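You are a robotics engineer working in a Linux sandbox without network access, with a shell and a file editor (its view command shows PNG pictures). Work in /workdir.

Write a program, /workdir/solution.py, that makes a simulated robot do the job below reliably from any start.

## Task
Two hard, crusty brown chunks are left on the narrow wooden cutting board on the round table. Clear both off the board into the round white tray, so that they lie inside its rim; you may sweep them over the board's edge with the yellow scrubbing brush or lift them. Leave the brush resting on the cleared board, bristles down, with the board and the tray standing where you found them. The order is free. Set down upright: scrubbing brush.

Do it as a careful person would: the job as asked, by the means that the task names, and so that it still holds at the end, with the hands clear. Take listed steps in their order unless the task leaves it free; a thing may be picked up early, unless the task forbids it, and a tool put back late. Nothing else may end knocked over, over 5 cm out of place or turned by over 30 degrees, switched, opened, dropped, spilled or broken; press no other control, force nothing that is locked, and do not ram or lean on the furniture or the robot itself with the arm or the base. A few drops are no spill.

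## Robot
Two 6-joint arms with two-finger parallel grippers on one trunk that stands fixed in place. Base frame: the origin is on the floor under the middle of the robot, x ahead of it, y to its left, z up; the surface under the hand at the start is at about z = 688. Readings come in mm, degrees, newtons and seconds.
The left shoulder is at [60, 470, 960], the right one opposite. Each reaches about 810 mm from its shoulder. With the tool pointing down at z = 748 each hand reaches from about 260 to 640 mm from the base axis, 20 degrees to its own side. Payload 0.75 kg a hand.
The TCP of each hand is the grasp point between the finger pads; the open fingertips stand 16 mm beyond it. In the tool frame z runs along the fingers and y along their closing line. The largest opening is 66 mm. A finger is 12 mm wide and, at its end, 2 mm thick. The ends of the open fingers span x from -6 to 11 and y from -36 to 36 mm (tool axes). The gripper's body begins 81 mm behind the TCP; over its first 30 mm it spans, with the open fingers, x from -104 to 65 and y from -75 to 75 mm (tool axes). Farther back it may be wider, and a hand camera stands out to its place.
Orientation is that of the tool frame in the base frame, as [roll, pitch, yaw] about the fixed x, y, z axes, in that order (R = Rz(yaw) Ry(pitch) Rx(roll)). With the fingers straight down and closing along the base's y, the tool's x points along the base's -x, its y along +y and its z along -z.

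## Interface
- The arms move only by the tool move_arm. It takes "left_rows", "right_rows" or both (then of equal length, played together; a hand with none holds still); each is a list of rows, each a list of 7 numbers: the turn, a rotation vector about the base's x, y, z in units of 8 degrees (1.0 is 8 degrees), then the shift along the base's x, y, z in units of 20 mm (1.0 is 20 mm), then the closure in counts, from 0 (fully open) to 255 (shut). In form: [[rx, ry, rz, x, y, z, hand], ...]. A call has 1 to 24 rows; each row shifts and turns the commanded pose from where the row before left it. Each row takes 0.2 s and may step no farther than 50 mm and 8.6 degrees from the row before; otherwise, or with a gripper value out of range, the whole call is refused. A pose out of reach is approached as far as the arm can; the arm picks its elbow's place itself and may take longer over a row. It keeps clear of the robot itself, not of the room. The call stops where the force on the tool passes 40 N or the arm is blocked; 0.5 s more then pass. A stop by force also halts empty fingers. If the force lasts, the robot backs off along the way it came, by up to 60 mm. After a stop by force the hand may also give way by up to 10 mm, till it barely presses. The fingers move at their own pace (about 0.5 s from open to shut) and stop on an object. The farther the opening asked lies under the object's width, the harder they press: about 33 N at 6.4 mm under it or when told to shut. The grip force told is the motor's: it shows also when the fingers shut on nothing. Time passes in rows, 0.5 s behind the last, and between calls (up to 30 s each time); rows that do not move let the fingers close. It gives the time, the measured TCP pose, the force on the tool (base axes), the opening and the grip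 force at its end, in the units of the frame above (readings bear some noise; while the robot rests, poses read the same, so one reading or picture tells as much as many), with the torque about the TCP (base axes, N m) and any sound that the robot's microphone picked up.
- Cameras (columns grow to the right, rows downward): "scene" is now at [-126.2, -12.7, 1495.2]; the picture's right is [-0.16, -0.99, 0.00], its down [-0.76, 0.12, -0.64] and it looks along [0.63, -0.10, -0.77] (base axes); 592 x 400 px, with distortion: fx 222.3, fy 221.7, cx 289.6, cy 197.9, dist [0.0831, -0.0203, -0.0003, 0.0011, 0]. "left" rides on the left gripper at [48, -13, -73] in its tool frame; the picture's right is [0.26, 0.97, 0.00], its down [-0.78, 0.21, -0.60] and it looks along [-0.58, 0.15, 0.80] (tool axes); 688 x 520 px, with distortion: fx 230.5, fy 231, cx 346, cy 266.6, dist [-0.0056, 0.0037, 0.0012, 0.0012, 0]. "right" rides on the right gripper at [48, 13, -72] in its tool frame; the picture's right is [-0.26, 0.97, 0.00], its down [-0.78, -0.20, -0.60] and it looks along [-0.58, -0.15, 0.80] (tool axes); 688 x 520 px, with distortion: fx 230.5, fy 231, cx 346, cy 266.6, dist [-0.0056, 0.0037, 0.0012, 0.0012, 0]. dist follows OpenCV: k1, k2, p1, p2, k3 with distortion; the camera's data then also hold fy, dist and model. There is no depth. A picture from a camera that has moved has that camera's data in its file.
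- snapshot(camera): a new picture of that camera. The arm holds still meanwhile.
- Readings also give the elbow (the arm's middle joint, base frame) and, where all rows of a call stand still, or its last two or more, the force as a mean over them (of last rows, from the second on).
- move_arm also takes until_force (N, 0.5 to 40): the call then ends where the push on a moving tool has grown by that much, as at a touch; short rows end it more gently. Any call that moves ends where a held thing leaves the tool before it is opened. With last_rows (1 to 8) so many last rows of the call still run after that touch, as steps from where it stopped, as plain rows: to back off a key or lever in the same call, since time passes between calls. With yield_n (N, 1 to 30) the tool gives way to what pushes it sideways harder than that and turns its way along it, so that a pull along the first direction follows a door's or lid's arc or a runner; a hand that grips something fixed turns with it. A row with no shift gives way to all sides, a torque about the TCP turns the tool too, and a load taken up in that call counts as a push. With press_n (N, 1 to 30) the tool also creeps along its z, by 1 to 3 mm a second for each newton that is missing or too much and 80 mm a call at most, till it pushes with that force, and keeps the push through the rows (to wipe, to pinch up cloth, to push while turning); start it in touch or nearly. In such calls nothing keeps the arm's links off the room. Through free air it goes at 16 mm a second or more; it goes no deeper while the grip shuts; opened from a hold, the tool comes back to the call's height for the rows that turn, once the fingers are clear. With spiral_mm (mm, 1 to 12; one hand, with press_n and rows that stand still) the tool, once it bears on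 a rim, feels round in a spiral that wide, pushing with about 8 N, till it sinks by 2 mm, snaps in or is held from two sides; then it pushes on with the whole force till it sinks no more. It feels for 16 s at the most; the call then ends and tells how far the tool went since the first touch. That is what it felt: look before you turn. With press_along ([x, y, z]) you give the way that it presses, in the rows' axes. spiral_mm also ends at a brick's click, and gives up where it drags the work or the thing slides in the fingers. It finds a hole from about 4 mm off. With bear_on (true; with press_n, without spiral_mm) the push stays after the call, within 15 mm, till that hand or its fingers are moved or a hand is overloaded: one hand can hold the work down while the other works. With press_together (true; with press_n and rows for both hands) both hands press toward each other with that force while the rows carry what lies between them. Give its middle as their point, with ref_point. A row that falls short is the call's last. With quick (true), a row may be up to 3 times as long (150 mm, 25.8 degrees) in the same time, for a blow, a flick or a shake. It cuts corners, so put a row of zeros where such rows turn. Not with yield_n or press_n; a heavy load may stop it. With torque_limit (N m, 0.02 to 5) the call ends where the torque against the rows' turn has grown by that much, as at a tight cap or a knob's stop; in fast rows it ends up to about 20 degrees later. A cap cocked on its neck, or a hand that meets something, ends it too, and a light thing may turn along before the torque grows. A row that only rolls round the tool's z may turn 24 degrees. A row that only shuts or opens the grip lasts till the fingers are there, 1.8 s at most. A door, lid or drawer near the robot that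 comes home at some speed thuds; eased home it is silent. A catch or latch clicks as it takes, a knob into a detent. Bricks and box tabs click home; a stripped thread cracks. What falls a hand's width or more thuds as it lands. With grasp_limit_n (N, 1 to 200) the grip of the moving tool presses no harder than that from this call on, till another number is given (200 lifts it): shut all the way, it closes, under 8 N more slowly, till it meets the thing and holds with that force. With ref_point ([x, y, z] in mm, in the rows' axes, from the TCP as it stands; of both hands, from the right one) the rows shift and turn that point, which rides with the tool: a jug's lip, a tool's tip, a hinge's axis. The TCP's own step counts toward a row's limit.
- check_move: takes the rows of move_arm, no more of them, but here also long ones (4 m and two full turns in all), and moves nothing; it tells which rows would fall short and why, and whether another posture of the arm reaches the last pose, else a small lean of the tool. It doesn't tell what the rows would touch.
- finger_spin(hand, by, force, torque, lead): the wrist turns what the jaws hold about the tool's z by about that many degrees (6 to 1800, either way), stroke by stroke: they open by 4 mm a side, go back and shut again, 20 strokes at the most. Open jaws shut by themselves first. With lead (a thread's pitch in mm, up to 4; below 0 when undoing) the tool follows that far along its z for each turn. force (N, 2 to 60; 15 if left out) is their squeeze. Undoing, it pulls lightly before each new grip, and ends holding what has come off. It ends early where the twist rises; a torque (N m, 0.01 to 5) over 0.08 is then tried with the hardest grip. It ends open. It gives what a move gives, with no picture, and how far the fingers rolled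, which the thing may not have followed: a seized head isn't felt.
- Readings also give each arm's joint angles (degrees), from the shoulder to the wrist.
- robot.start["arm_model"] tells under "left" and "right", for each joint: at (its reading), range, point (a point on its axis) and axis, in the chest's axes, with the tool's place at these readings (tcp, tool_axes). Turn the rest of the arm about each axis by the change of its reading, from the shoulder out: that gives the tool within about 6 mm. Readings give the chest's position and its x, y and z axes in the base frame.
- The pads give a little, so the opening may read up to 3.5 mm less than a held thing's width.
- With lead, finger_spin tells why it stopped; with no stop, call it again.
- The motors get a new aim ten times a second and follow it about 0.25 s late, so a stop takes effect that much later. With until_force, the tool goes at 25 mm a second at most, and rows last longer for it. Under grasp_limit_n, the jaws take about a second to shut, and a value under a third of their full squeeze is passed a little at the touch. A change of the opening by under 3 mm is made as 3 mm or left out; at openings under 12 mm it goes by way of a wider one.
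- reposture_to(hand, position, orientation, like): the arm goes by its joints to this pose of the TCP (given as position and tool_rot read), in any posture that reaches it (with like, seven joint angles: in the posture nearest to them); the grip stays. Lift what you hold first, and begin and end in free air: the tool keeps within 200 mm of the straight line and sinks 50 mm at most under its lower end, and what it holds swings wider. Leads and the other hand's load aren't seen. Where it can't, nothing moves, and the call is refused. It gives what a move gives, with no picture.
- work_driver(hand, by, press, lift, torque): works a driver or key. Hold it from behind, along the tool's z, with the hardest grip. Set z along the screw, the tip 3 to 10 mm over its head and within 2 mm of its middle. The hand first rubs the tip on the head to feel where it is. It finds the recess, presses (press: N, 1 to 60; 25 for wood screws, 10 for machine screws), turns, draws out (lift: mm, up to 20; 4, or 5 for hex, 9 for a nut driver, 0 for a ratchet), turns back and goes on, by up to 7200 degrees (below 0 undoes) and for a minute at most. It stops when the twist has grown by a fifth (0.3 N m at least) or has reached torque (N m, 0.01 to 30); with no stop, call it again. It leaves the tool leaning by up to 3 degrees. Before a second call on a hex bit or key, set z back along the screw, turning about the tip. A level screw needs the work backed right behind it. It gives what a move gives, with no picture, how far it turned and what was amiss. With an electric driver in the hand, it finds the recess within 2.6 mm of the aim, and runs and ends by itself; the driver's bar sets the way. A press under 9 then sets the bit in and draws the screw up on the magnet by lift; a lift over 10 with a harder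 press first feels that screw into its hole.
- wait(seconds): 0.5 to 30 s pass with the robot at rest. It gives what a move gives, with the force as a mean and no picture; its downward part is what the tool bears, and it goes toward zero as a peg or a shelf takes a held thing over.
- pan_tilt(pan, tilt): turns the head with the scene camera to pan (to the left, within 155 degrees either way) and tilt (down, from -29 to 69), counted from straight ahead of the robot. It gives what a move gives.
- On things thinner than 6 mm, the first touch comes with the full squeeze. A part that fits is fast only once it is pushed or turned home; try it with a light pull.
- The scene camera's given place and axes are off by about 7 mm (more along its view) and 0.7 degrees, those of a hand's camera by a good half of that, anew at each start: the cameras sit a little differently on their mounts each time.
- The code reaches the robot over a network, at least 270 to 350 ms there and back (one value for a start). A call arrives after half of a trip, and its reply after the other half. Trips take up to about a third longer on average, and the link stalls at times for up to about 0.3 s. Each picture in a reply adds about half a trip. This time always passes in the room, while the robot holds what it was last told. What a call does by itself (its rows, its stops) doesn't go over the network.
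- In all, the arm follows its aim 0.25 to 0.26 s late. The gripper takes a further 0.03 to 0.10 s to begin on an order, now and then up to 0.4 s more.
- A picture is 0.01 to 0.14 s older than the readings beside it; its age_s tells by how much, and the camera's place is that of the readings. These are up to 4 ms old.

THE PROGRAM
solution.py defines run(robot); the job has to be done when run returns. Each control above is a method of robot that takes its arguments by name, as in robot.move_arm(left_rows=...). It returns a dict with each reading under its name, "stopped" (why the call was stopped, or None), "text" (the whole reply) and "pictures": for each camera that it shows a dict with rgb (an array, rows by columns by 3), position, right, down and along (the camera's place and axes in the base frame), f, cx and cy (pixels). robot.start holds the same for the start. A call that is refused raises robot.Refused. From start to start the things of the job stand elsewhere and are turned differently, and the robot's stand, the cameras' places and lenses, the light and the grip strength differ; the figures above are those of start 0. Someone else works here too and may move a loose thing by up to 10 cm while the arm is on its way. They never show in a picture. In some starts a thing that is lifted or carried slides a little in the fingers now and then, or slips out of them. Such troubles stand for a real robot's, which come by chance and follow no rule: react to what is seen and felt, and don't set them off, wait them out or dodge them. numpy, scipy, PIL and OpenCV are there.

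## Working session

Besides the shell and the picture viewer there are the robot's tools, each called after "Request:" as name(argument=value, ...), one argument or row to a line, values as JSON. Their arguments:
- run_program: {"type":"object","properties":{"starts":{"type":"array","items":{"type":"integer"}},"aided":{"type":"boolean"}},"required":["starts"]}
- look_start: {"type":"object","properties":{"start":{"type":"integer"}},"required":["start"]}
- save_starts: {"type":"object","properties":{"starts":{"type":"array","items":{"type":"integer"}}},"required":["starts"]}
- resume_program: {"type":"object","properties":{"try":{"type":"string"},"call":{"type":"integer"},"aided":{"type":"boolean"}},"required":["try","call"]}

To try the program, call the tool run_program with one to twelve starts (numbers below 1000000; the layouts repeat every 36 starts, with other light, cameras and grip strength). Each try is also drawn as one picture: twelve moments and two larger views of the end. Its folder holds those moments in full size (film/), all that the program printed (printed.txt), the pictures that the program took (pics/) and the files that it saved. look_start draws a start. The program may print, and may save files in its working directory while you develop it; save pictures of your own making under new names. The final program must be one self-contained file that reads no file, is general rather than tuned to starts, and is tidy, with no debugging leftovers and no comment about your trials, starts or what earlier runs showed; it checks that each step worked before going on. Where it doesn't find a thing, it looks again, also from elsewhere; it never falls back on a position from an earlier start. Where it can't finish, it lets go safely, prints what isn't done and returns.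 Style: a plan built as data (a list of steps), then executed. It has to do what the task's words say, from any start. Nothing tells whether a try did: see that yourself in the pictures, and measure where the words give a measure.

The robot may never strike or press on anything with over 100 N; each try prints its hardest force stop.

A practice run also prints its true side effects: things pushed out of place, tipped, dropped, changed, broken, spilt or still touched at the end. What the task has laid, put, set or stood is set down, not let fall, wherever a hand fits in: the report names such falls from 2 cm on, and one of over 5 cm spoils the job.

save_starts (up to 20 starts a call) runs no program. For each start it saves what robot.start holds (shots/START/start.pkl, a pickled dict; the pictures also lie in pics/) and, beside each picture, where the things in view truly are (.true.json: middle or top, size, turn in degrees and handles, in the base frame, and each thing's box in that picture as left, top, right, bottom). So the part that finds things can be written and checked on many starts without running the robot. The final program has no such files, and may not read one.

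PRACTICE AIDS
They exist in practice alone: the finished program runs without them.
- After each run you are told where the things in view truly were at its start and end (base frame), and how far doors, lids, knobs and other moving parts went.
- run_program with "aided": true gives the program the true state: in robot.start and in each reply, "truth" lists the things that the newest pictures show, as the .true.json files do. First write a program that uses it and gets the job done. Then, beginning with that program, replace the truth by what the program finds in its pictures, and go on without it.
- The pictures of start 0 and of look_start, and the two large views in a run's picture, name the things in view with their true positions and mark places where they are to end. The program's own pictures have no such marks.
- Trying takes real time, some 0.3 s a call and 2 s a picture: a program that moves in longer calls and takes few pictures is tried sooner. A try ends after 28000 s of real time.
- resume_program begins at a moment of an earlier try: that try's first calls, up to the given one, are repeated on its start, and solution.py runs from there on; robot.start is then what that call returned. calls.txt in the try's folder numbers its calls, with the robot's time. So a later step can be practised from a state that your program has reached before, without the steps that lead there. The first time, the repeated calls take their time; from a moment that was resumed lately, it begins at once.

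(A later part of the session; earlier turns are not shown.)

```bash
cd /workdir && wc -l core.py devtail.py && cat mk.sh && sed -n 1,420p core.py
```

```text
 1068 core.py
   57 devtail.py
 1125 total
#!/bin/bash
cd /workdir; cat core.py devtail.py > solution.py; python3 -m py_compile solution.py
"""Lift two chunks off the cutting board into the tray, then stand the brush on the board.

The right arm does the work. Its readings are some millimetres and degrees off, so every picture of its camera is
placed by the pattern of the tablecloth, and the camera is placed on the hand by the fingertips that it sees.
Things are found by colour and fitted by their outlines. Lengths are in mm, angles in degrees.
"""
import copy
import itertools
from dataclasses import dataclass, replace

import cv2
import numpy as np
from scipy.optimize import least_squares
from scipy.spatial.transform import Rotation

UP = np.array([0.0, 0.0, 1.0])
ROUGH_HEIGHT = 688.0  # of the table; the pictures give the true one

# The things: length, width, height. A chunk may rest on any of its faces.
CHUNK_COUNT = 2
CHUNK_SIZES = ((70, 50, 35), (70, 35, 50), (50, 35, 70))
CHUNK_GRIP_DEPTH = 8
BOARD_SIZE = (260, 100, 13)
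TRAY_SIZE = (260, 260, 52)
TRAY_RADIUS, TRAY_FLOOR = 130, 6
BRUSH_SIZE = (163, 63, 84)
BRUSH_GRIP, HANDLE_WIDTH = (-3, 0, 70), 24

# The arm. A pace is the most that a row shifts and turns.
OPEN, SHUT = 0, 255
SINKING_DROOP, RISING_DROOP = -0.4, 1.8  # how far the shoulder hangs beyond its command, by the way that it last went
SINK_STEP, BEARING_LAG, BLOCKED_LAG = 5, 8, 14  # a hand that stays above its command bears on something
TOUCH_FORCE, GRIP_FORCES = 4, {"chunk": 10, "brush": 25}  # N; a chunk crumbles in a hard grip
ROW_UNITS = np.repeat([8.0, 20.0], 3)
FREE_PACE, CARRY_PACE, NEAR_PACE, SLOW_PACE = (32, 7), (16, 4), (12, 4), (7, 3)

# Looking. Viewpoints are as in Job.viewpoint; a pass is a pixel size, a search range and the error scales to fit with.
VIEWPOINTS = ((9, 220, 270, -3), (-4, 190, 310, 0), (-19, 150, 250, 14))
OTHER_VIEWPOINTS = ((-12, 250, 300, -6), (3, 110, 230, 12), (15, 150, 240, 10))
MAP_PASSES = ((2.5, 55, (12, 4, 2)), (1.5, 12, (2, 1)), (1.0, 4, (0.7,)))
LOOK_PASSES = ((2.0, 30, (12, 4, 2)), (1.0, 5, (2, 1)))
# How far a guessed pose may be off: three turns, three shifts.
SHIFTING, SLIDING, TUMBLING = (0, 0, 0, 20, 20, 0), (0, 0, 15, 20, 20, 0), (15, 15, 15, 20, 20, 10)

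CLEARANCE = 20  # under a thing that is carried
ROUNDS = 12


# ---- Geometry


def turn(vector):
    """Rotation matrix of a rotation vector in degrees."""
    return cv2.Rodrigues(np.radians(np.asarray(vector, float)))[0]


def turn_vector(matrix):
    return Rotation.from_matrix(matrix).as_rotvec(degrees=True)


def way(angle):
    """Level unit vector at a compass angle."""
    return turn(angle * UP)[:, 0]


def bearing(vector):
    return np.degrees(np.arctan2(vector[1], vector[0]))


def level(vector):
    return np.asarray(vector, float) * [1, 1, 0]


def wrap(angle, period=360.0):
    return (angle + period / 2) % period - period / 2


def ramp(value, start, end):
    return np.clip((value - start) / (end - start), 0, 1)


@dataclass(frozen=True)
class Pose:
    p: np.ndarray
    R: np.ndarray

    def __matmul__(self, other):
        return Pose(self.p + self.R @ other.p, self.R @ other.R)

    def inverse(self):
        return Pose(-self.R.T @ self.p, self.R.T)

    def place(self, points):
        return points @ self.R.T + self.p

    def shifted(self, shift):
        return Pose(self.p + shift, self.R)

    def at_height(self, height):
        return Pose(level(self.p) + height * UP, self.R)

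    def changed(self, step):
        """Turned about its own origin by step[:3] and shifted by step[3:]."""
        return Pose(self.p + step[3:6], turn(step[:3]) @ self.R)

    def step_to(self, other):
        return np.r_[turn_vector(other.R @ self.R.T), other.p - self.p]

    @property
    def yaw(self):
        return bearing(self.R[:, 0])

    @property
    def tilt(self):
        return np.degrees(np.arccos(np.clip(self.R[2, 2], -1, 1)))


class View:
    """A picture, the pose of its camera, and how much each pixel looks like each thing."""

    def __init__(self, picture):
        self.rgb = picture["rgb"]
        self.focal = np.array([picture["f"], picture["fy"]])
        self.middle = np.array([picture["cx"], picture["cy"]])
        self.dist = np.array(picture["dist"], float)
        axes = np.array([picture["right"], picture["down"], picture["along"]]).T
        self.pose = Pose(np.array(picture["position"], float), Rotation.from_matrix(axes).as_matrix())
        self.smooth = cv2.GaussianBlur(self.rgb.astype(np.float32), (0, 0), 0.8) + 3
        self.ink = np.log(self.smooth[..., 1:] + 17)
        self.hidden = np.zeros(self.rgb.shape[:2], bool)
        self.cues = {}

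    def classify(self, white):
        """Colour cues from 0 to 1 (NaN where hidden); white is the tray's colour in this camera."""
        red, green, blue = cv2.split(np.log(self.smooth / white).astype(np.float32))
        redness, yellowness = red - green, green - blue
        hue = redness - 0.42 * yellowness
        cues = {
            "chunk": ramp(hue, 0.14, 0.20) * ramp(hue, 0.42, 0.33) * ramp(yellowness, 0.2, 0.3) * ramp(green, -0.4, -0.6),
            "board": ramp(hue, 0.0, 0.05) * ramp(hue, 0.20, 0.14) * ramp(yellowness, 0.24, 0.34) * ramp(green, -0.05, -0.25),
            "brush": ramp(hue, -0.02, -0.09) * ramp(yellowness, 0.45, 0.62),
            "tray": ramp(abs(redness), 0.16, 0.10) * ramp(yellowness, 0.10, 0.05) * ramp(green, -1.2, -0.9),
            "flower": ramp(hue, 0.35, 0.45) * ramp(green, -2.2, -1.9),
            "cloth": ramp(red - blue, 0.0, 0.06) * ramp(red, -1.2, -1.0),
        }
        self.cues = {name: np.where(self.hidden, np.float32("nan"), cue) for name, cue in cues.items()}

    def depth(self, points):
        return (points - self.pose.p) @ self.pose.R[:, 2]

    def project(self, points):
        local = (points - self.pose.p) @ self.pose.R
        depth = np.maximum(local[..., 2], 1e-3)
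        x, y = np.clip(local[..., 0] / depth, -9, 9), np.clip(local[..., 1] / depth, -9, 9)
        k1, k2, p1, p2, _ = self.dist
        r2 = np.minimum(x * x + y * y, 4.0)
        gain = 1 + r2 * (k1 + r2 * k2)
        bent = [x * gain + 2 * p1 * x * y + p2 * (r2 + 2 * x * x), y * gain + p1 * (r2 + 2 * y * y) + 2 * p2 * x * y]
        return np.stack(bent, -1) * self.focal + self.middle

    def sample(self, image, points, outside=np.nan):
        return sample(image, self.project(points), outside)


def sample(image, pixels, outside=np.nan):
    pixels = pixels.astype(np.float32)
    return cv2.remap(image, pixels[..., 0], pixels[..., 1], cv2.INTER_LINEAR, borderValue=(outside,) * 4)


def level_grid(middle, half, step):
    offsets = np.arange(-half, half + step / 2, step)
    x, y = np.meshgrid(offsets, offsets)
    return np.dstack([x, y, 0 * x]) + middle


def softened(errors, scale):
    """Residuals whose squares sum to a Cauchy cost."""
    size = np.linalg.norm(errors, axis=1, keepdims=True) + 1e-9
    return (errors / size * np.sqrt(np.log1p((size / scale) ** 2))).ravel()


# ---- Placing the cameras by the pattern of the tablecloth

def match_cloth(first, second, middle, step, reach, half=10):
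    """Patches of cloth seen in both views: rays of the first, pixels of the second."""
    grid = level_grid(middle, 340, step)
    one, two = (cv2.GaussianBlur(view.sample(view.ink, grid, 0), (0, 0), 0.8) for view in (first, second))
    cloth, flower = (np.nan_to_num(first.sample(first.cues[name], grid)) for name in ("cloth", "flower"))
    usable = (cv2.blur(cloth, (2 * half + 1,) * 2) > 0.9) & (cv2.blur(flower, (4 * half,) * 2) > 0.03)
    span = int(reach / step)
    edge = half + span
    mask = np.pad(usable[edge:-edge, edge:-edge], edge).astype(np.uint8)
    corners = cv2.goodFeaturesToTrack(one[..., 1].copy(), 400, 0.01, 0.8 * half, mask=mask, blockSize=9)
    here, there = [], []
    for u, v in [] if corners is None else corners[:, 0].astype(int):
        patch = one[v - half:v + half + 1, u - half:u + half + 1]
        fit = cv2.matchTemplate(two[v - edge:v + edge + 1, u - edge:u + edge + 1], patch, cv2.TM_CCOEFF_NORMED)
        _, best, _, (i, j) = cv2.minMaxLoc(fit)
        if best > 0.8 and 0 < min(i, j) and max(i, j) < 2 * span:
            shift = [i - span + summit(*fit[j, i - 1:i + 2]), j - span + summit(*fit[j - 1:j + 2, i]), 0]
            here.append(grid[v, u])
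            there.append(grid[v, u] + step * np.array(shift))
    rays = (np.reshape(here, (-1, 3)) - first.pose.p) @ first.pose.R
    return first, second, rays, second.project(np.reshape(there, (-1, 3)))


def summit(before, at, after):
    """Where the parabola through three even samples peaks."""
    return (before - after) / (2 * (before + after - 2 * at) - 1e-9)


def align_views(doubts, pairs, middle, height_doubt, passes):
    """Move the views in doubts (view: degrees, mm) till each pair agrees on the cloth.

    Returns the cloth's height and the number of patches that agree.
    """
    views = list(doubts)
    guesses = [view.pose for view in views]
    spread = np.r_[np.repeat([doubts[view] for view in views], 3), height_doubt]

    def errors(x):
        steps = x * spread
        for i, view in enumerate(views):
            view.pose = guesses[i].changed(steps[6 * i:6 * i + 6])
        found = []
        for first, second, rays, pixels in matches:
            rays = rays @ first.pose.R.T
            points = first.pose.p + rays * (middle[2] + steps[-1] - first.pose.p[2]) / rays[:, 2:]
            found.append(second.project(points) - pixels)
        return np.vstack(found)

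    x = np.zeros(len(spread))
    for step, reach, scales in passes:
        plane = middle + x[-1] * height_doubt * UP
        matches = [match_cloth(first, second, plane, step, reach) for first, second in pairs]
        for scale in scales:
            x = least_squares(lambda x: np.r_[softened(errors(x), scale), x], x, max_nfev=25).x
        agreeing = int(np.sum(np.linalg.norm(errors(x), axis=1) < 1.2))
    return middle[2] + x[-1] * height_doubt, agreeing


# ---- Fitting shapes to the pictures

def outline(view, parts, pose):
    """Points on the outline of a shape made of convex parts: in its own frame, as pixels, and outward normals."""
    if min(view.depth(pose.place(part)).min() for part in parts) < 10:
        return np.zeros((0, 3)), np.zeros((0, 2)), np.zeros((0, 2))
    flats = [view.project(pose.place(part)).astype(np.float32) for part in parts]
    hulls = [cv2.convexHull(flat, returnPoints=False)[:, 0] for flat in flats]
    points, pixels, normals = [], [], []
    for k, (part, flat, hull) in enumerate(zip(parts, flats, hulls)):
        others = [flats[m][hulls[m]] for m in range(len(parts)) if m != k]
        along = np.roll(flat[hull], -1, axis=0) - flat[hull]
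        lengths = np.linalg.norm(along, axis=1) + 1e-6
        ends = np.cumsum(lengths)
        marks = np.arange(1.0, ends[-1], max(4.0, ends[-1] / 150))
        side = np.searchsorted(ends, marks)
        left = ((ends[side] - marks) / lengths[side])[:, None]
        on_edge = left * part[hull[side]] + (1 - left) * part[np.roll(hull, -1)[side]]
        seen = view.project(pose.place(on_edge))
        free = [all(cv2.pointPolygonTest(other, tuple(pixel), True) < 0.5 for other in others) for pixel in seen]
        points.append(on_edge[free])
        pixels.append(seen[free])
        normals.append((along[side, ::-1] * [1, -1] / lengths[side, None])[free])
    return np.vstack(points), np.vstack(pixels), np.vstack(normals)


def find_edges(view, cue, parts, pose, reach):
    """Where the cue ends, within reach (pixels) across the outline. Also counts the outline points in sight."""
    points, pixels, normals = outline(view, parts, pose)
    if not len(points):
        return view, points, normals, pixels, 0
    width = 3 if reach < 8 else 5
    offsets = np.arange(-reach - width, reach + width) + 0.5
    profile = sample(view.cues[cue], pixels[:, None] + normals[:, None] * offsets[:, None])
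    means = np.lib.stride_tricks.sliding_window_view(profile, width, axis=1).mean(axis=2)
    drop = means[:, :-width] - means[:, width:]
    in_sight = np.isfinite(drop[:, reach])
    drop = np.nan_to_num(drop)
    best = 1 + np.argmax((drop * (1 - 0.3 * np.linspace(-1, 1, 2 * reach + 1) ** 2))[:, 1:-1], axis=1)
    rows = np.arange(len(best))
    offset = best - reach + np.clip(summit(*(drop[rows, best + k] for k in (-1, 0, 1))), -0.5, 0.5)
    good = in_sight & (drop[rows, best] > 0.4)
    return view, points[good], normals[good], (pixels + normals * offset[:, None])[good], int(in_sight.sum())


def fit_shape(views, cue, parts, guess, doubt, reaches, size_doubt=0.0):
    """Fit a shape to its outlines. Returns its pose, the share of the outline that the pictures bear out, and
    how many times its size it appears."""
    def posed(x):
        pose = guess.changed(x[:6] * doubt)
        return Pose(pose.p, pose.R * (1 + x[6] * size_doubt))

    def errors(x):
        pose = posed(x)
        return np.concatenate([np.sum((view.project(pose.place(points)) - found) * normals, axis=1)
                               for view, points, normals, found, _ in edges])

    x = np.zeros(7)
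    for reach in reaches:
        edges = [find_edges(view, cue, parts, posed(x), reach) for view in views]
        x = least_squares(lambda x: np.r_[softened(errors(x)[:, None], reach / 3), x], x, max_nfev=12).x
    support = np.sum(abs(errors(x)) < 0.63 * reaches[-1]) / max(30, sum(edge[-1] for edge in edges))
    return guess.changed(x[:6] * doubt), support, 1 + x[6] * size_doubt


def rounded_box(size, radius):
    signs = np.array(list(itertools.product((-1, 1), repeat=3)))
    inner = np.array(size) / 2 - radius
    return np.vstack([signs * (inner + radius * axis) for axis in np.eye(3)])


def circle(radius, height):
    return np.array([radius * way(angle) + height * UP for angle in range(0, 360, 10)])


def brush_shape():
    """The plate that holds the bristles, and the handle above it; the pointed end lies along +x."""
    edge = [(-76, 16), (-70, 20), (36, 30), (52, 27), (68, 16), (79, 3)]
    plate = [(x, side * y, z) for x, y in edge for side in (-1, 1) for z in (26, 36)]
    arch = [(-73, 36), (-73, 62), (-66, 76), (-54, 82), (24, 84), (40, 79), (52, 62), (60, 36)]
    handle = [(x * pull, side * y, z - drop) for x, z in arch for side in (-1, 1)
              for y, pull, drop in ((7, 1.0, 0), (13, 0.92, 7))]
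    return [np.array(plate, float), np.array(handle, float)]


def finger_shape(length):
    """The last millimetres of the two open fingers, in the tool's frame."""
    return [np.array([(x, side * y, 16 - back) for back in (0, length)
                      for x in (-1 - 0.183 * back, 8.5 + 0.233 * back) for y in (33, 35 + back / 3)])
            for side in (-1, 1)]


def hand_shape():
    """Points all over the open fingers and the front of the gripper's body, in the tool's frame."""
    fingers = [finger_shape(length) for length in range(5, 80, 5)]
    body = [(x, y, -81) for x in np.linspace(-104, 65, 12) for y in np.linspace(-75, 75, 11)]
    return np.vstack([*itertools.chain(*fingers), body])


@dataclass(eq=False)
class Thing:
    """Its pose has the origin in the middle of the underside and x along the length."""
    kind: str
    size: tuple
    pose: Pose
    support: float = 0.0

    @property
    def parts(self):
        if self.kind == "brush":
            return brush_shape()
        if self.kind == "tray":
            return [np.vstack([circle(TRAY_RADIUS, self.size[2]), circle(TRAY_RADIUS - 1, 3)])]
        if self.kind == "board":
            return [rounded_box((self.size[0] - 4, self.size[1] - 3, 3), 1) + (self.size[2] - 1.5) * UP]
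        return [rounded_box(self.size, 4) + self.size[2] / 2 * UP]

    @property
    def middle(self):
        return self.pose.place(self.size[2] / 2 * UP)

    def corners(self, pose=None, grow=(0, 0)):
        """The corners of the underside, with margins along the length and the width."""
        half = np.r_[np.array(self.size[:2]) / 2 + grow, 0]
        return (pose or self.pose).place(half * [[1, 1, 0], [-1, 1, 0], [-1, -1, 0], [1, -1, 0]])

    def covers(self, point, margin=0.0):
        """Whether the point lies over this thing, at least margin inside its edge."""
        local = self.pose.inverse().place(point)[:2]
        if self.kind == "tray":
            return np.linalg.norm(local) < TRAY_RADIUS - margin
        return bool(np.all(abs(local) < np.array(self.size[:2]) / 2 - margin))

    def touches(self, points, margin):
        """Whether any of the points lies within the margin of this thing, or under it."""
        local = self.pose.inverse().place(points)
        low = local[local[:, 2] < self.size[2] + margin, :2]
        if self.kind == "tray":
            return bool(np.any(abs(np.linalg.norm(low, axis=1) - TRAY_RADIUS + 4) < 4 + margin))
        return bool(np.any(np.all(abs(low) < np.array(self.size[:2]) / 2 + margin, axis=1)))

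    def face_up(self):
        """The same box, described from the face that points most nearly down."""
        axes, middle = self.pose.R, self.middle
        up = int(np.argmax(abs(axes[2])))
        long, short = sorted({0, 1, 2} - {up}, key=lambda axis: -self.size[axis])
        x, z = axes[:, long], axes[:, up] * np.sign(axes[2, up])
        return replace(self, size=(self.size[long], self.size[short], self.size[up]),
                       pose=Pose(middle - z * self.size[up] / 2, np.array([x, np.cross(z, x), z]).T))

    def refitted(self, views, doubt, reaches=(14, 8, 4, 4)):
        pose, support, _ = fit_shape(views, self.kind, self.parts, self.pose, doubt, reaches)
        return replace(self, pose=pose, support=support)


def overlap(first, second):
    """Whether two convex footprints overlap."""
    return cv2.intersectConvexConvex(*(np.float32(corners[:, :2]) for corners in (first, second)))[0] > 1


def evidence(views, kinds, grid):
    """How much the points of a level grid look like these kinds of thing, over the views that show them."""
    layers = np.array([view.sample(sum(view.cues[kind] for kind in kinds), grid) for view in views])
    return np.float32(np.nansum(layers, axis=0) / np.maximum(np.isfinite(layers).sum(axis=0), 1))


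def best_places(image, grid, length, width, count):
    """The level poses at which a rectangle (with no width: a disc) covers the most evidence and leaves none round it."""
    step = grid[0, 1, 0] - grid[0, 0, 0]
    local = level_grid(np.zeros(3), step * round((length / 2 + 25) / step), step)
    yaws = range(0, 180, 10) if width else [0]
    scores = []
    for yaw in yaws:
        x, y = abs(local @ way(yaw)), abs(local @ way(yaw + 90))
        outside = np.maximum(x - length / 2, y - width / 2) if width else np.hypot(x, y) - length / 2
        inner, ring = outside < 0, (outside > 5) & (outside < 17)
        scores.append(cv2.filter2D(image, -1, inner / inner.sum() - 0.6 * ring / ring.sum()))
    best, which = np.max(scores, axis=0), np.argmax(scores, axis=0)
    places = []
```

```bash
cd /workdir && sed -n 420,760p core.py
```

```text
    places = []
    while len(places) < count and best.max() > 0.25:
        at = np.unravel_index(best.argmax(), best.shape)
        places.append(Pose(grid[at], turn(yaws[which[at]] * UP)))
        best[np.linalg.norm(grid - grid[at], axis=2) < 38] = 0
    return places


def spot_tray(view):
    """Roughly where a pale disc stands among the cloth's flowers, with no knowledge of the light; or None."""
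    grid = level_grid(np.array([500, 0, ROUGH_HEIGHT + 40]), 600, 6)
    red, green, blue = cv2.split(np.log(view.sample(view.smooth, grid, 3)))
    pale = np.float32((abs(red - blue) < 0.32) & (green > np.log(95)))
    flower = np.float32((red - green > 0.5) & (red - blue > 0.95) & (red > np.log(80)))
    radius = np.linalg.norm(level_grid(np.zeros(3), 252, 6), axis=2)
    inner, ring = radius < TRAY_RADIUS - 10, (radius > TRAY_RADIUS + 15) & (radius < 250)
    disc = cv2.filter2D(pale - flower, -1, inner / inner.sum())
    score = disc + 2 * np.minimum(cv2.filter2D(flower, -1, ring / ring.sum()), 0.12)
    return level(grid.reshape(-1, 3)[score.argmax()]) if score.max() > 0.95 else None


def tray_colour(views, place):
    """The colour of the tray's inside in these views, leaving out what is hidden or burnt out."""
    grid = level_grid(level(place) + (ROUGH_HEIGHT + 45) * UP, 75, 3)
    colours = np.vstack([view.sample(np.where(view.hidden[..., None], 0, view.smooth), grid, 0).reshape(-1, 3)
                         for view in views])
    colours = colours[colours.min(axis=1) > 0.6 * np.percentile(colours.min(axis=1), 80)]
    usable = colours[colours.max(axis=1) <= max(250, np.percentile(colours.max(axis=1), 3))]
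    return np.median(usable / usable[:, 1:2], axis=0) * np.median(colours[:, 1])


# ---- The arm

class Trouble(Exception):
    """A step did not work."""


def tool_axes(heading, lean=0.0, cant=0.0):
    """Fingers down and closing across the heading; their tips lean towards the heading and cant to its left."""
    return turn(heading * UP) @ turn([cant, 0, 0]) @ turn([0, -lean, 0]) @ np.diag([-1.0, 1.0, -1.0])


class Hand:
    """One arm. Its methods take true poses; error is the step from the pose that it reads to the true one."""

    def __init__(self, robot, side):
        self.robot, self.side = robot, side
        self.reading = robot.start
        self.aim = self.read
        self.error = np.zeros(6)
        self.closure = OPEN
        model = robot.start["arm_model"][side]
        shoulder, elbow, wrist = (np.array(model["point"][joint]) for joint in (1, 3, 5))
        self.shoulder = np.array(robot.start["chest position"]) + shoulder @ np.array(robot.start["chest axes"])
        self.arm_length = np.linalg.norm(elbow - shoulder) + np.linalg.norm(wrist - elbow)
        self.hand_length = np.linalg.norm(model["tcp"] - wrist)

    @property
    def read(self):
        angles = Rotation.from_euler("xyz", self.reading[self.side + "_tool_rot"], degrees=True)
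        return Pose(np.array(self.reading[self.side + "_position"], float), angles.as_matrix())

    @property
    def pose(self):
        return self.read.changed(self.error)

    @property
    def gap(self):
        return self.reading[self.side + "_finger_gap"]

    @property
    def lag(self):
        """How far the hand is above its command."""
        return self.read.p[2] - self.aim.p[2]

    def outward(self, point):
        return bearing(point - self.shoulder)

    def wrist(self, pose):
        return pose.p - self.hand_length * pose.R[:, 2]

    def slack(self, pose):
        """How much farther the wrist could stretch at this pose."""
        return self.arm_length - np.linalg.norm(self.wrist(pose.changed(-self.error)) - self.shoulder)

    def take_up(self, goal):
        """The pose that will be read a take-up later than now: where the shoulder turns round, friction holds it
        till its command has gone some degrees."""
        wrist = self.wrist(self.read)
        axis = way(self.outward(wrist) + 90)
        forearm = wrist - self.reading[self.side + "_elbow"]
        per_degree = np.radians(np.cross(axis, wrist - self.shoulder)) @ forearm
        droop = (wrist - self.wrist(self.aim)) @ forearm / per_degree
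        travel = (self.wrist(goal.changed(-self.error)) - wrist) @ forearm / per_degree
        next_droop = min(droop, SINKING_DROOP) if travel > 0.25 else max(droop, RISING_DROOP) if travel < -0.4 else droop
        swing = turn((next_droop - droop) * axis)
        return Pose(self.shoulder + swing @ (self.read.p - self.shoulder), swing @ self.read.R)

    def rows(self, start, goals, pace):
        rows = []
        for goal in goals:
            goal = goal.changed(-self.error)
            step = start.step_to(goal)
            count = max(1, int(np.ceil(max(np.linalg.norm(step[3:]) / pace[0], np.linalg.norm(step[:3]) / pace[1]))))
            rows += [[*map(float, step / count / ROW_UNITS), self.closure]] * count
            start = goal
        return rows

    def can_follow(self, goals):
        rows = self.rows(self.read, goals, (1000, 180))
        return "short" not in self.robot.check_move(**{self.side + "_rows": rows})["text"]

    def play(self, rows, **options):
        """Run rows, and tell why they were stopped, if they were."""
        for first in range(0, len(rows), 24):
            batch = rows[first:first + 24]
            self.reading = self.robot.move_arm(**{self.side + "_rows": batch}, **options)
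            for row in batch:
                self.aim = self.aim.changed(np.array(row[:6]) * ROW_UNITS)
            if self.reading["stopped"] or "out of reach" in self.reading["text"]:
                self.aim = self.read
                return self.reading["stopped"] or "out of reach"
        return None

    def move(self, goal, pace=FREE_PACE):
        """Shift the command by what is missing, so that the sag of the soft joints is made up for."""
        stopped = self.play(self.rows(self.take_up(goal), [self.pose], FREE_PACE) + self.rows(self.read, [goal], pace))
        if stopped:
            raise Trouble(f"the {self.side} arm was stopped ({stopped})")

    def rise_to(self, height):
        if self.pose.p[2] < height - 8:
            self.move(self.pose.at_height(height), NEAR_PACE)

    def settle(self, goal, tolerance, pace=NEAR_PACE, tries=4):
        """Move till the tool is within the tolerance (along, across and above its heading), and tell if it is."""
        axes = turn(bearing(goal.R[:, 1]) * UP - 90 * UP)
        for _ in range(tries):
            self.move(goal, pace)
            step = self.pose.step_to(goal)
            if np.all(abs(step[3:] @ axes) < tolerance) and np.linalg.norm(step[:3]) < 3:
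                return True
        return False

    def sink(self, goal, touch_height):
        """Go down to the goal in steps too small to press hard, and tell whether something bore the hand before that.

        Above the height at which a touch is expected it takes a firmer push to tell.
        """
        for _ in range(60):
            height, lag = self.pose.p[2], self.lag
            step = min(SINK_STEP, height - goal.p[2])
            if step < 2:
                return False
            self.move(goal.at_height(height - step), SLOW_PACE)
            if self.lag > max(lag + step / 2, BEARING_LAG if self.pose.p[2] < touch_height + 6 else BLOCKED_LAG):
                break
        return True

    def hold_still(self, **options):
        self.play([[0, 0, 0, 0, 0, 0, self.closure]] * 3, **options)

    def shut(self, force):
        """Meet the thing softly, and only then squeeze it with this force."""
        self.closure = SHUT
        self.hold_still(grasp_limit_n=TOUCH_FORCE)
        self.hold_still(grasp_limit_n=force)

    def open(self):
        self.closure = OPEN
        self.hold_still()

    def holds(self, width):
        return width - 7 < self.gap < width + 6 and self.reading[self.side + "_grasp_force"] > 2


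# ---- What stands where

class Table:
    """The cloth as a map, and the things on it."""

    def __init__(self, robot, hand):
        self.robot, self.hand = robot, hand
        self.given_mount = hand.read.inverse() @ View(robot.start["pictures"][hand.side]).pose
        self.mount = self.fingers = self.white = None
        self.scene = self.scene_white = self.middle = None
        self.maps = []
        self.tray = self.board = self.brush = None
        self.chunks = []

    def picture(self, camera):
        return View(self.robot.snapshot(camera=camera)["pictures"][camera])

    def find_roughly(self):
        """Find the tray with the head's camera, turning the head where that is needed."""
        for head in (None, (0, 55), (-25, 50), (25, 50), (0, 40)):
            if head:
                self.robot.pan_tilt(pan=head[0], tilt=head[1])
            self.scene = self.picture("scene")
            place = spot_tray(self.scene)
            if place is not None:
                self.middle = place + ROUGH_HEIGHT * UP
                self.scene_white = tray_colour([self.scene], place)
                self.scene.classify(self.scene_white)
                return
        raise Trouble("the table with the tray is not in sight")

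    def find_mount(self, views):
        """Place the camera on the hand by the fingertips, which stay dark in all the views."""
        view = copy.copy(views[0])
        view.pose = self.given_mount
        light = np.max([each.smooth.max(axis=2) for each in views], axis=0)
        dark = np.median(view.sample(light, np.array([[part.mean(axis=0) for part in finger_shape(80)]])))
        view.cues = {"finger": ramp(light, 1.9 * dark + 12, 1.2 * dark + 4)}
        tool, support, _ = fit_shape([view], "finger", finger_shape(30), Pose(np.zeros(3), np.eye(3)),
                                     (0.4, 0.4, 0.4, 9, 9, 9), (35, 25, 14, 8, 4, 4))
        if support < 0.5:
            raise Trouble("the fingertips do not show clearly")
        self.mount = view.pose = tool.inverse() @ self.given_mount
        mask = np.zeros(light.shape, np.uint8)
        for part in finger_shape(75):
            cv2.fillConvexPoly(mask, cv2.convexHull(view.project(part).astype(np.int32)), 1)
        self.fingers = cv2.dilate(mask, np.ones((7, 7))) > 0

    def make_map(self, views):
        """Fit the hand's views and the head's to one another on the cloth."""
        self.find_mount(views)
        for view in views:
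            view.pose = view.pose @ self.given_mount.inverse() @ self.mount
            view.hidden = self.fingers
        self.white = tray_colour(views, self.middle)
        for view in views:
            view.classify(self.white)
        read = views[-1].pose @ self.mount.inverse()
        doubts = {self.scene: (0.7, 7), **{view: (3, 6) for view in views}}
        pairs = [(second, first) for first, second in itertools.combinations(doubts, 2)]
        height, agreeing = align_views(doubts, pairs, self.middle, 30, MAP_PASSES)
        if agreeing < 150:
            raise Trouble("the pictures do not agree on the tablecloth")
        self.middle[2] = height
        self.set_scale(views)
        self.maps = views
        self.hand.error = read.step_to(views[-1].pose @ self.mount.inverse())

    def set_scale(self, views):
        """Stretch the map about the cameras till the tray appears in its true size."""
        tray = self.find_tray(views)
        if not tray:
            raise Trouble("the tray does not show clearly")
        *_, scale = fit_shape(views, "tray", tray.parts, tray.pose, SHIFTING, (12, 6, 4), size_doubt=0.03)
        centre = np.mean([view.pose.p for view in views], axis=0)
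        for view in (*views, self.scene):
            view.pose = Pose(centre + (view.pose.p - centre) / scale, view.pose.R)
        self.middle = centre + (tray.pose.p - centre) / scale

    def look(self):
        """A picture of the hand's camera, placed on the map; this also corrects the hand's pose."""
        view = self.picture(self.hand.side)
        read = view.pose @ self.given_mount.inverse()
        view.pose = guess = read.changed(self.hand.error) @ self.mount
        view.hidden = self.fingers
        view.classify(self.white)
        _, agreeing = align_views({view: (2, 4)}, [(view, each) for each in self.maps], self.middle, 0, LOOK_PASSES)
        if agreeing < 40:
            view.pose = guess
        self.hand.error = read.step_to(view.pose @ self.mount.inverse())
        return view

    def look_from_head(self):
        view = self.picture("scene")
        view.pose = self.scene.pose
        view.classify(self.scene_white)
        return view

    def floor(self, point):
        """The height of what a thing at this point stands on."""
        if self.tray and self.tray.covers(point):
            return self.middle[2] + TRAY_FLOOR
        if self.board and self.board.covers(point):
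            return self.middle[2] + BOARD_SIZE[2]
        return self.middle[2]

    def guesses(self, views, kinds, height, length, width, count):
        grid = level_grid(self.middle + height * UP, 360, 3)
        places = best_places(evidence(views, kinds, grid), grid, length, width, count)
        return [place.shifted(-height * UP) for place in places]

    def find_tray(self, views):
        fits = [Thing("tray", TRAY_SIZE, pose).refitted(views, SHIFTING)
                for pose in self.guesses(views, ["tray"], 45, 2 * TRAY_RADIUS, None, 1)]
        return best_of(fits, 0.4)

    def find_board(self, views):
        fits = [Thing("board", BOARD_SIZE, pose).refitted(views, SLIDING, (24, 14, 8, 4))
                for pose in self.guesses(views, ["board", "chunk", "brush"], 13, *BOARD_SIZE[:2], 2)]
        return best_of(fits, 0.45)

    def find_brush(self, views):
        fits = [Thing("brush", BRUSH_SIZE, self.standing(pose.changed([0, 0, flip, 0, 0, 0]))).refitted(views, SLIDING)
                for pose in self.guesses(views, ["brush"], 50, 150, 45, 2) for flip in (0, 180)]
        return best_of(fits, 0.55)

    def find_chunk(self, views, pose):
        """A chunk near this pose, flat on one of its faces unless a tilted one fits clearly better."""
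        fits = [Thing("chunk", size, self.standing(pose)).refitted(views, SLIDING) for size in CHUNK_SIZES]
        flat = best_of(fits, -1)
        if flat.support > 0.88:
            return flat
        tilted = [fit.refitted(views, TUMBLING, (14, 10, 8, 6, 4, 4)).face_up() for fit in fits]
        return best_of(tilted, flat.support + 0.1) or flat

    def find_chunks(self, views):
        fits = [self.find_chunk(views, pose) for pose in self.guesses(views, ["chunk"], 40, *CHUNK_SIZES[0][:2], 4)]
        chunks = []
        for chunk in sorted(fits, key=lambda fit: -fit.support):
            if chunk.support > 0.55 and all(np.linalg.norm(chunk.middle - other.middle) > 30 for other in chunks):
                chunks.append(chunk)
        return chunks[:CHUNK_COUNT]

    def standing(self, pose):
        return Pose(level(pose.p) + self.floor(pose.p) * UP, turn(pose.yaw * UP))

    def find_all(self, views):
        """Find everything anew in these views, and name what was not found."""
        self.tray, self.board = self.find_tray(views), self.find_board(views)
        self.brush, self.chunks = self.find_brush(views), self.find_chunks(views)
        found = {"the tray": self.tray, "the board": self.board, "the brush": self.brush,
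                 "a chunk": len(self.chunks) == CHUNK_COUNT}
        return [name for name in found if not found[name]]

    def has_room(self, tool, thing, margin):
        """Whether the open hand at this pose keeps clear of everything but this thing."""
        points = tool.place(hand_shape())
        others = [other for other in (self.tray, self.board, self.brush, *self.chunks) if other is not thing]
        return points[:, 2].min() > self.middle[2] + margin and not any(other.touches(points, margin) for other in others)

    def in_tray(self, chunk):
        return (all(self.tray.covers(corner, 6) for corner in chunk.corners())
                and chunk.pose.p[2] < self.middle[2] + TRAY_FLOOR + 12)

    def on_board(self, brush):
```

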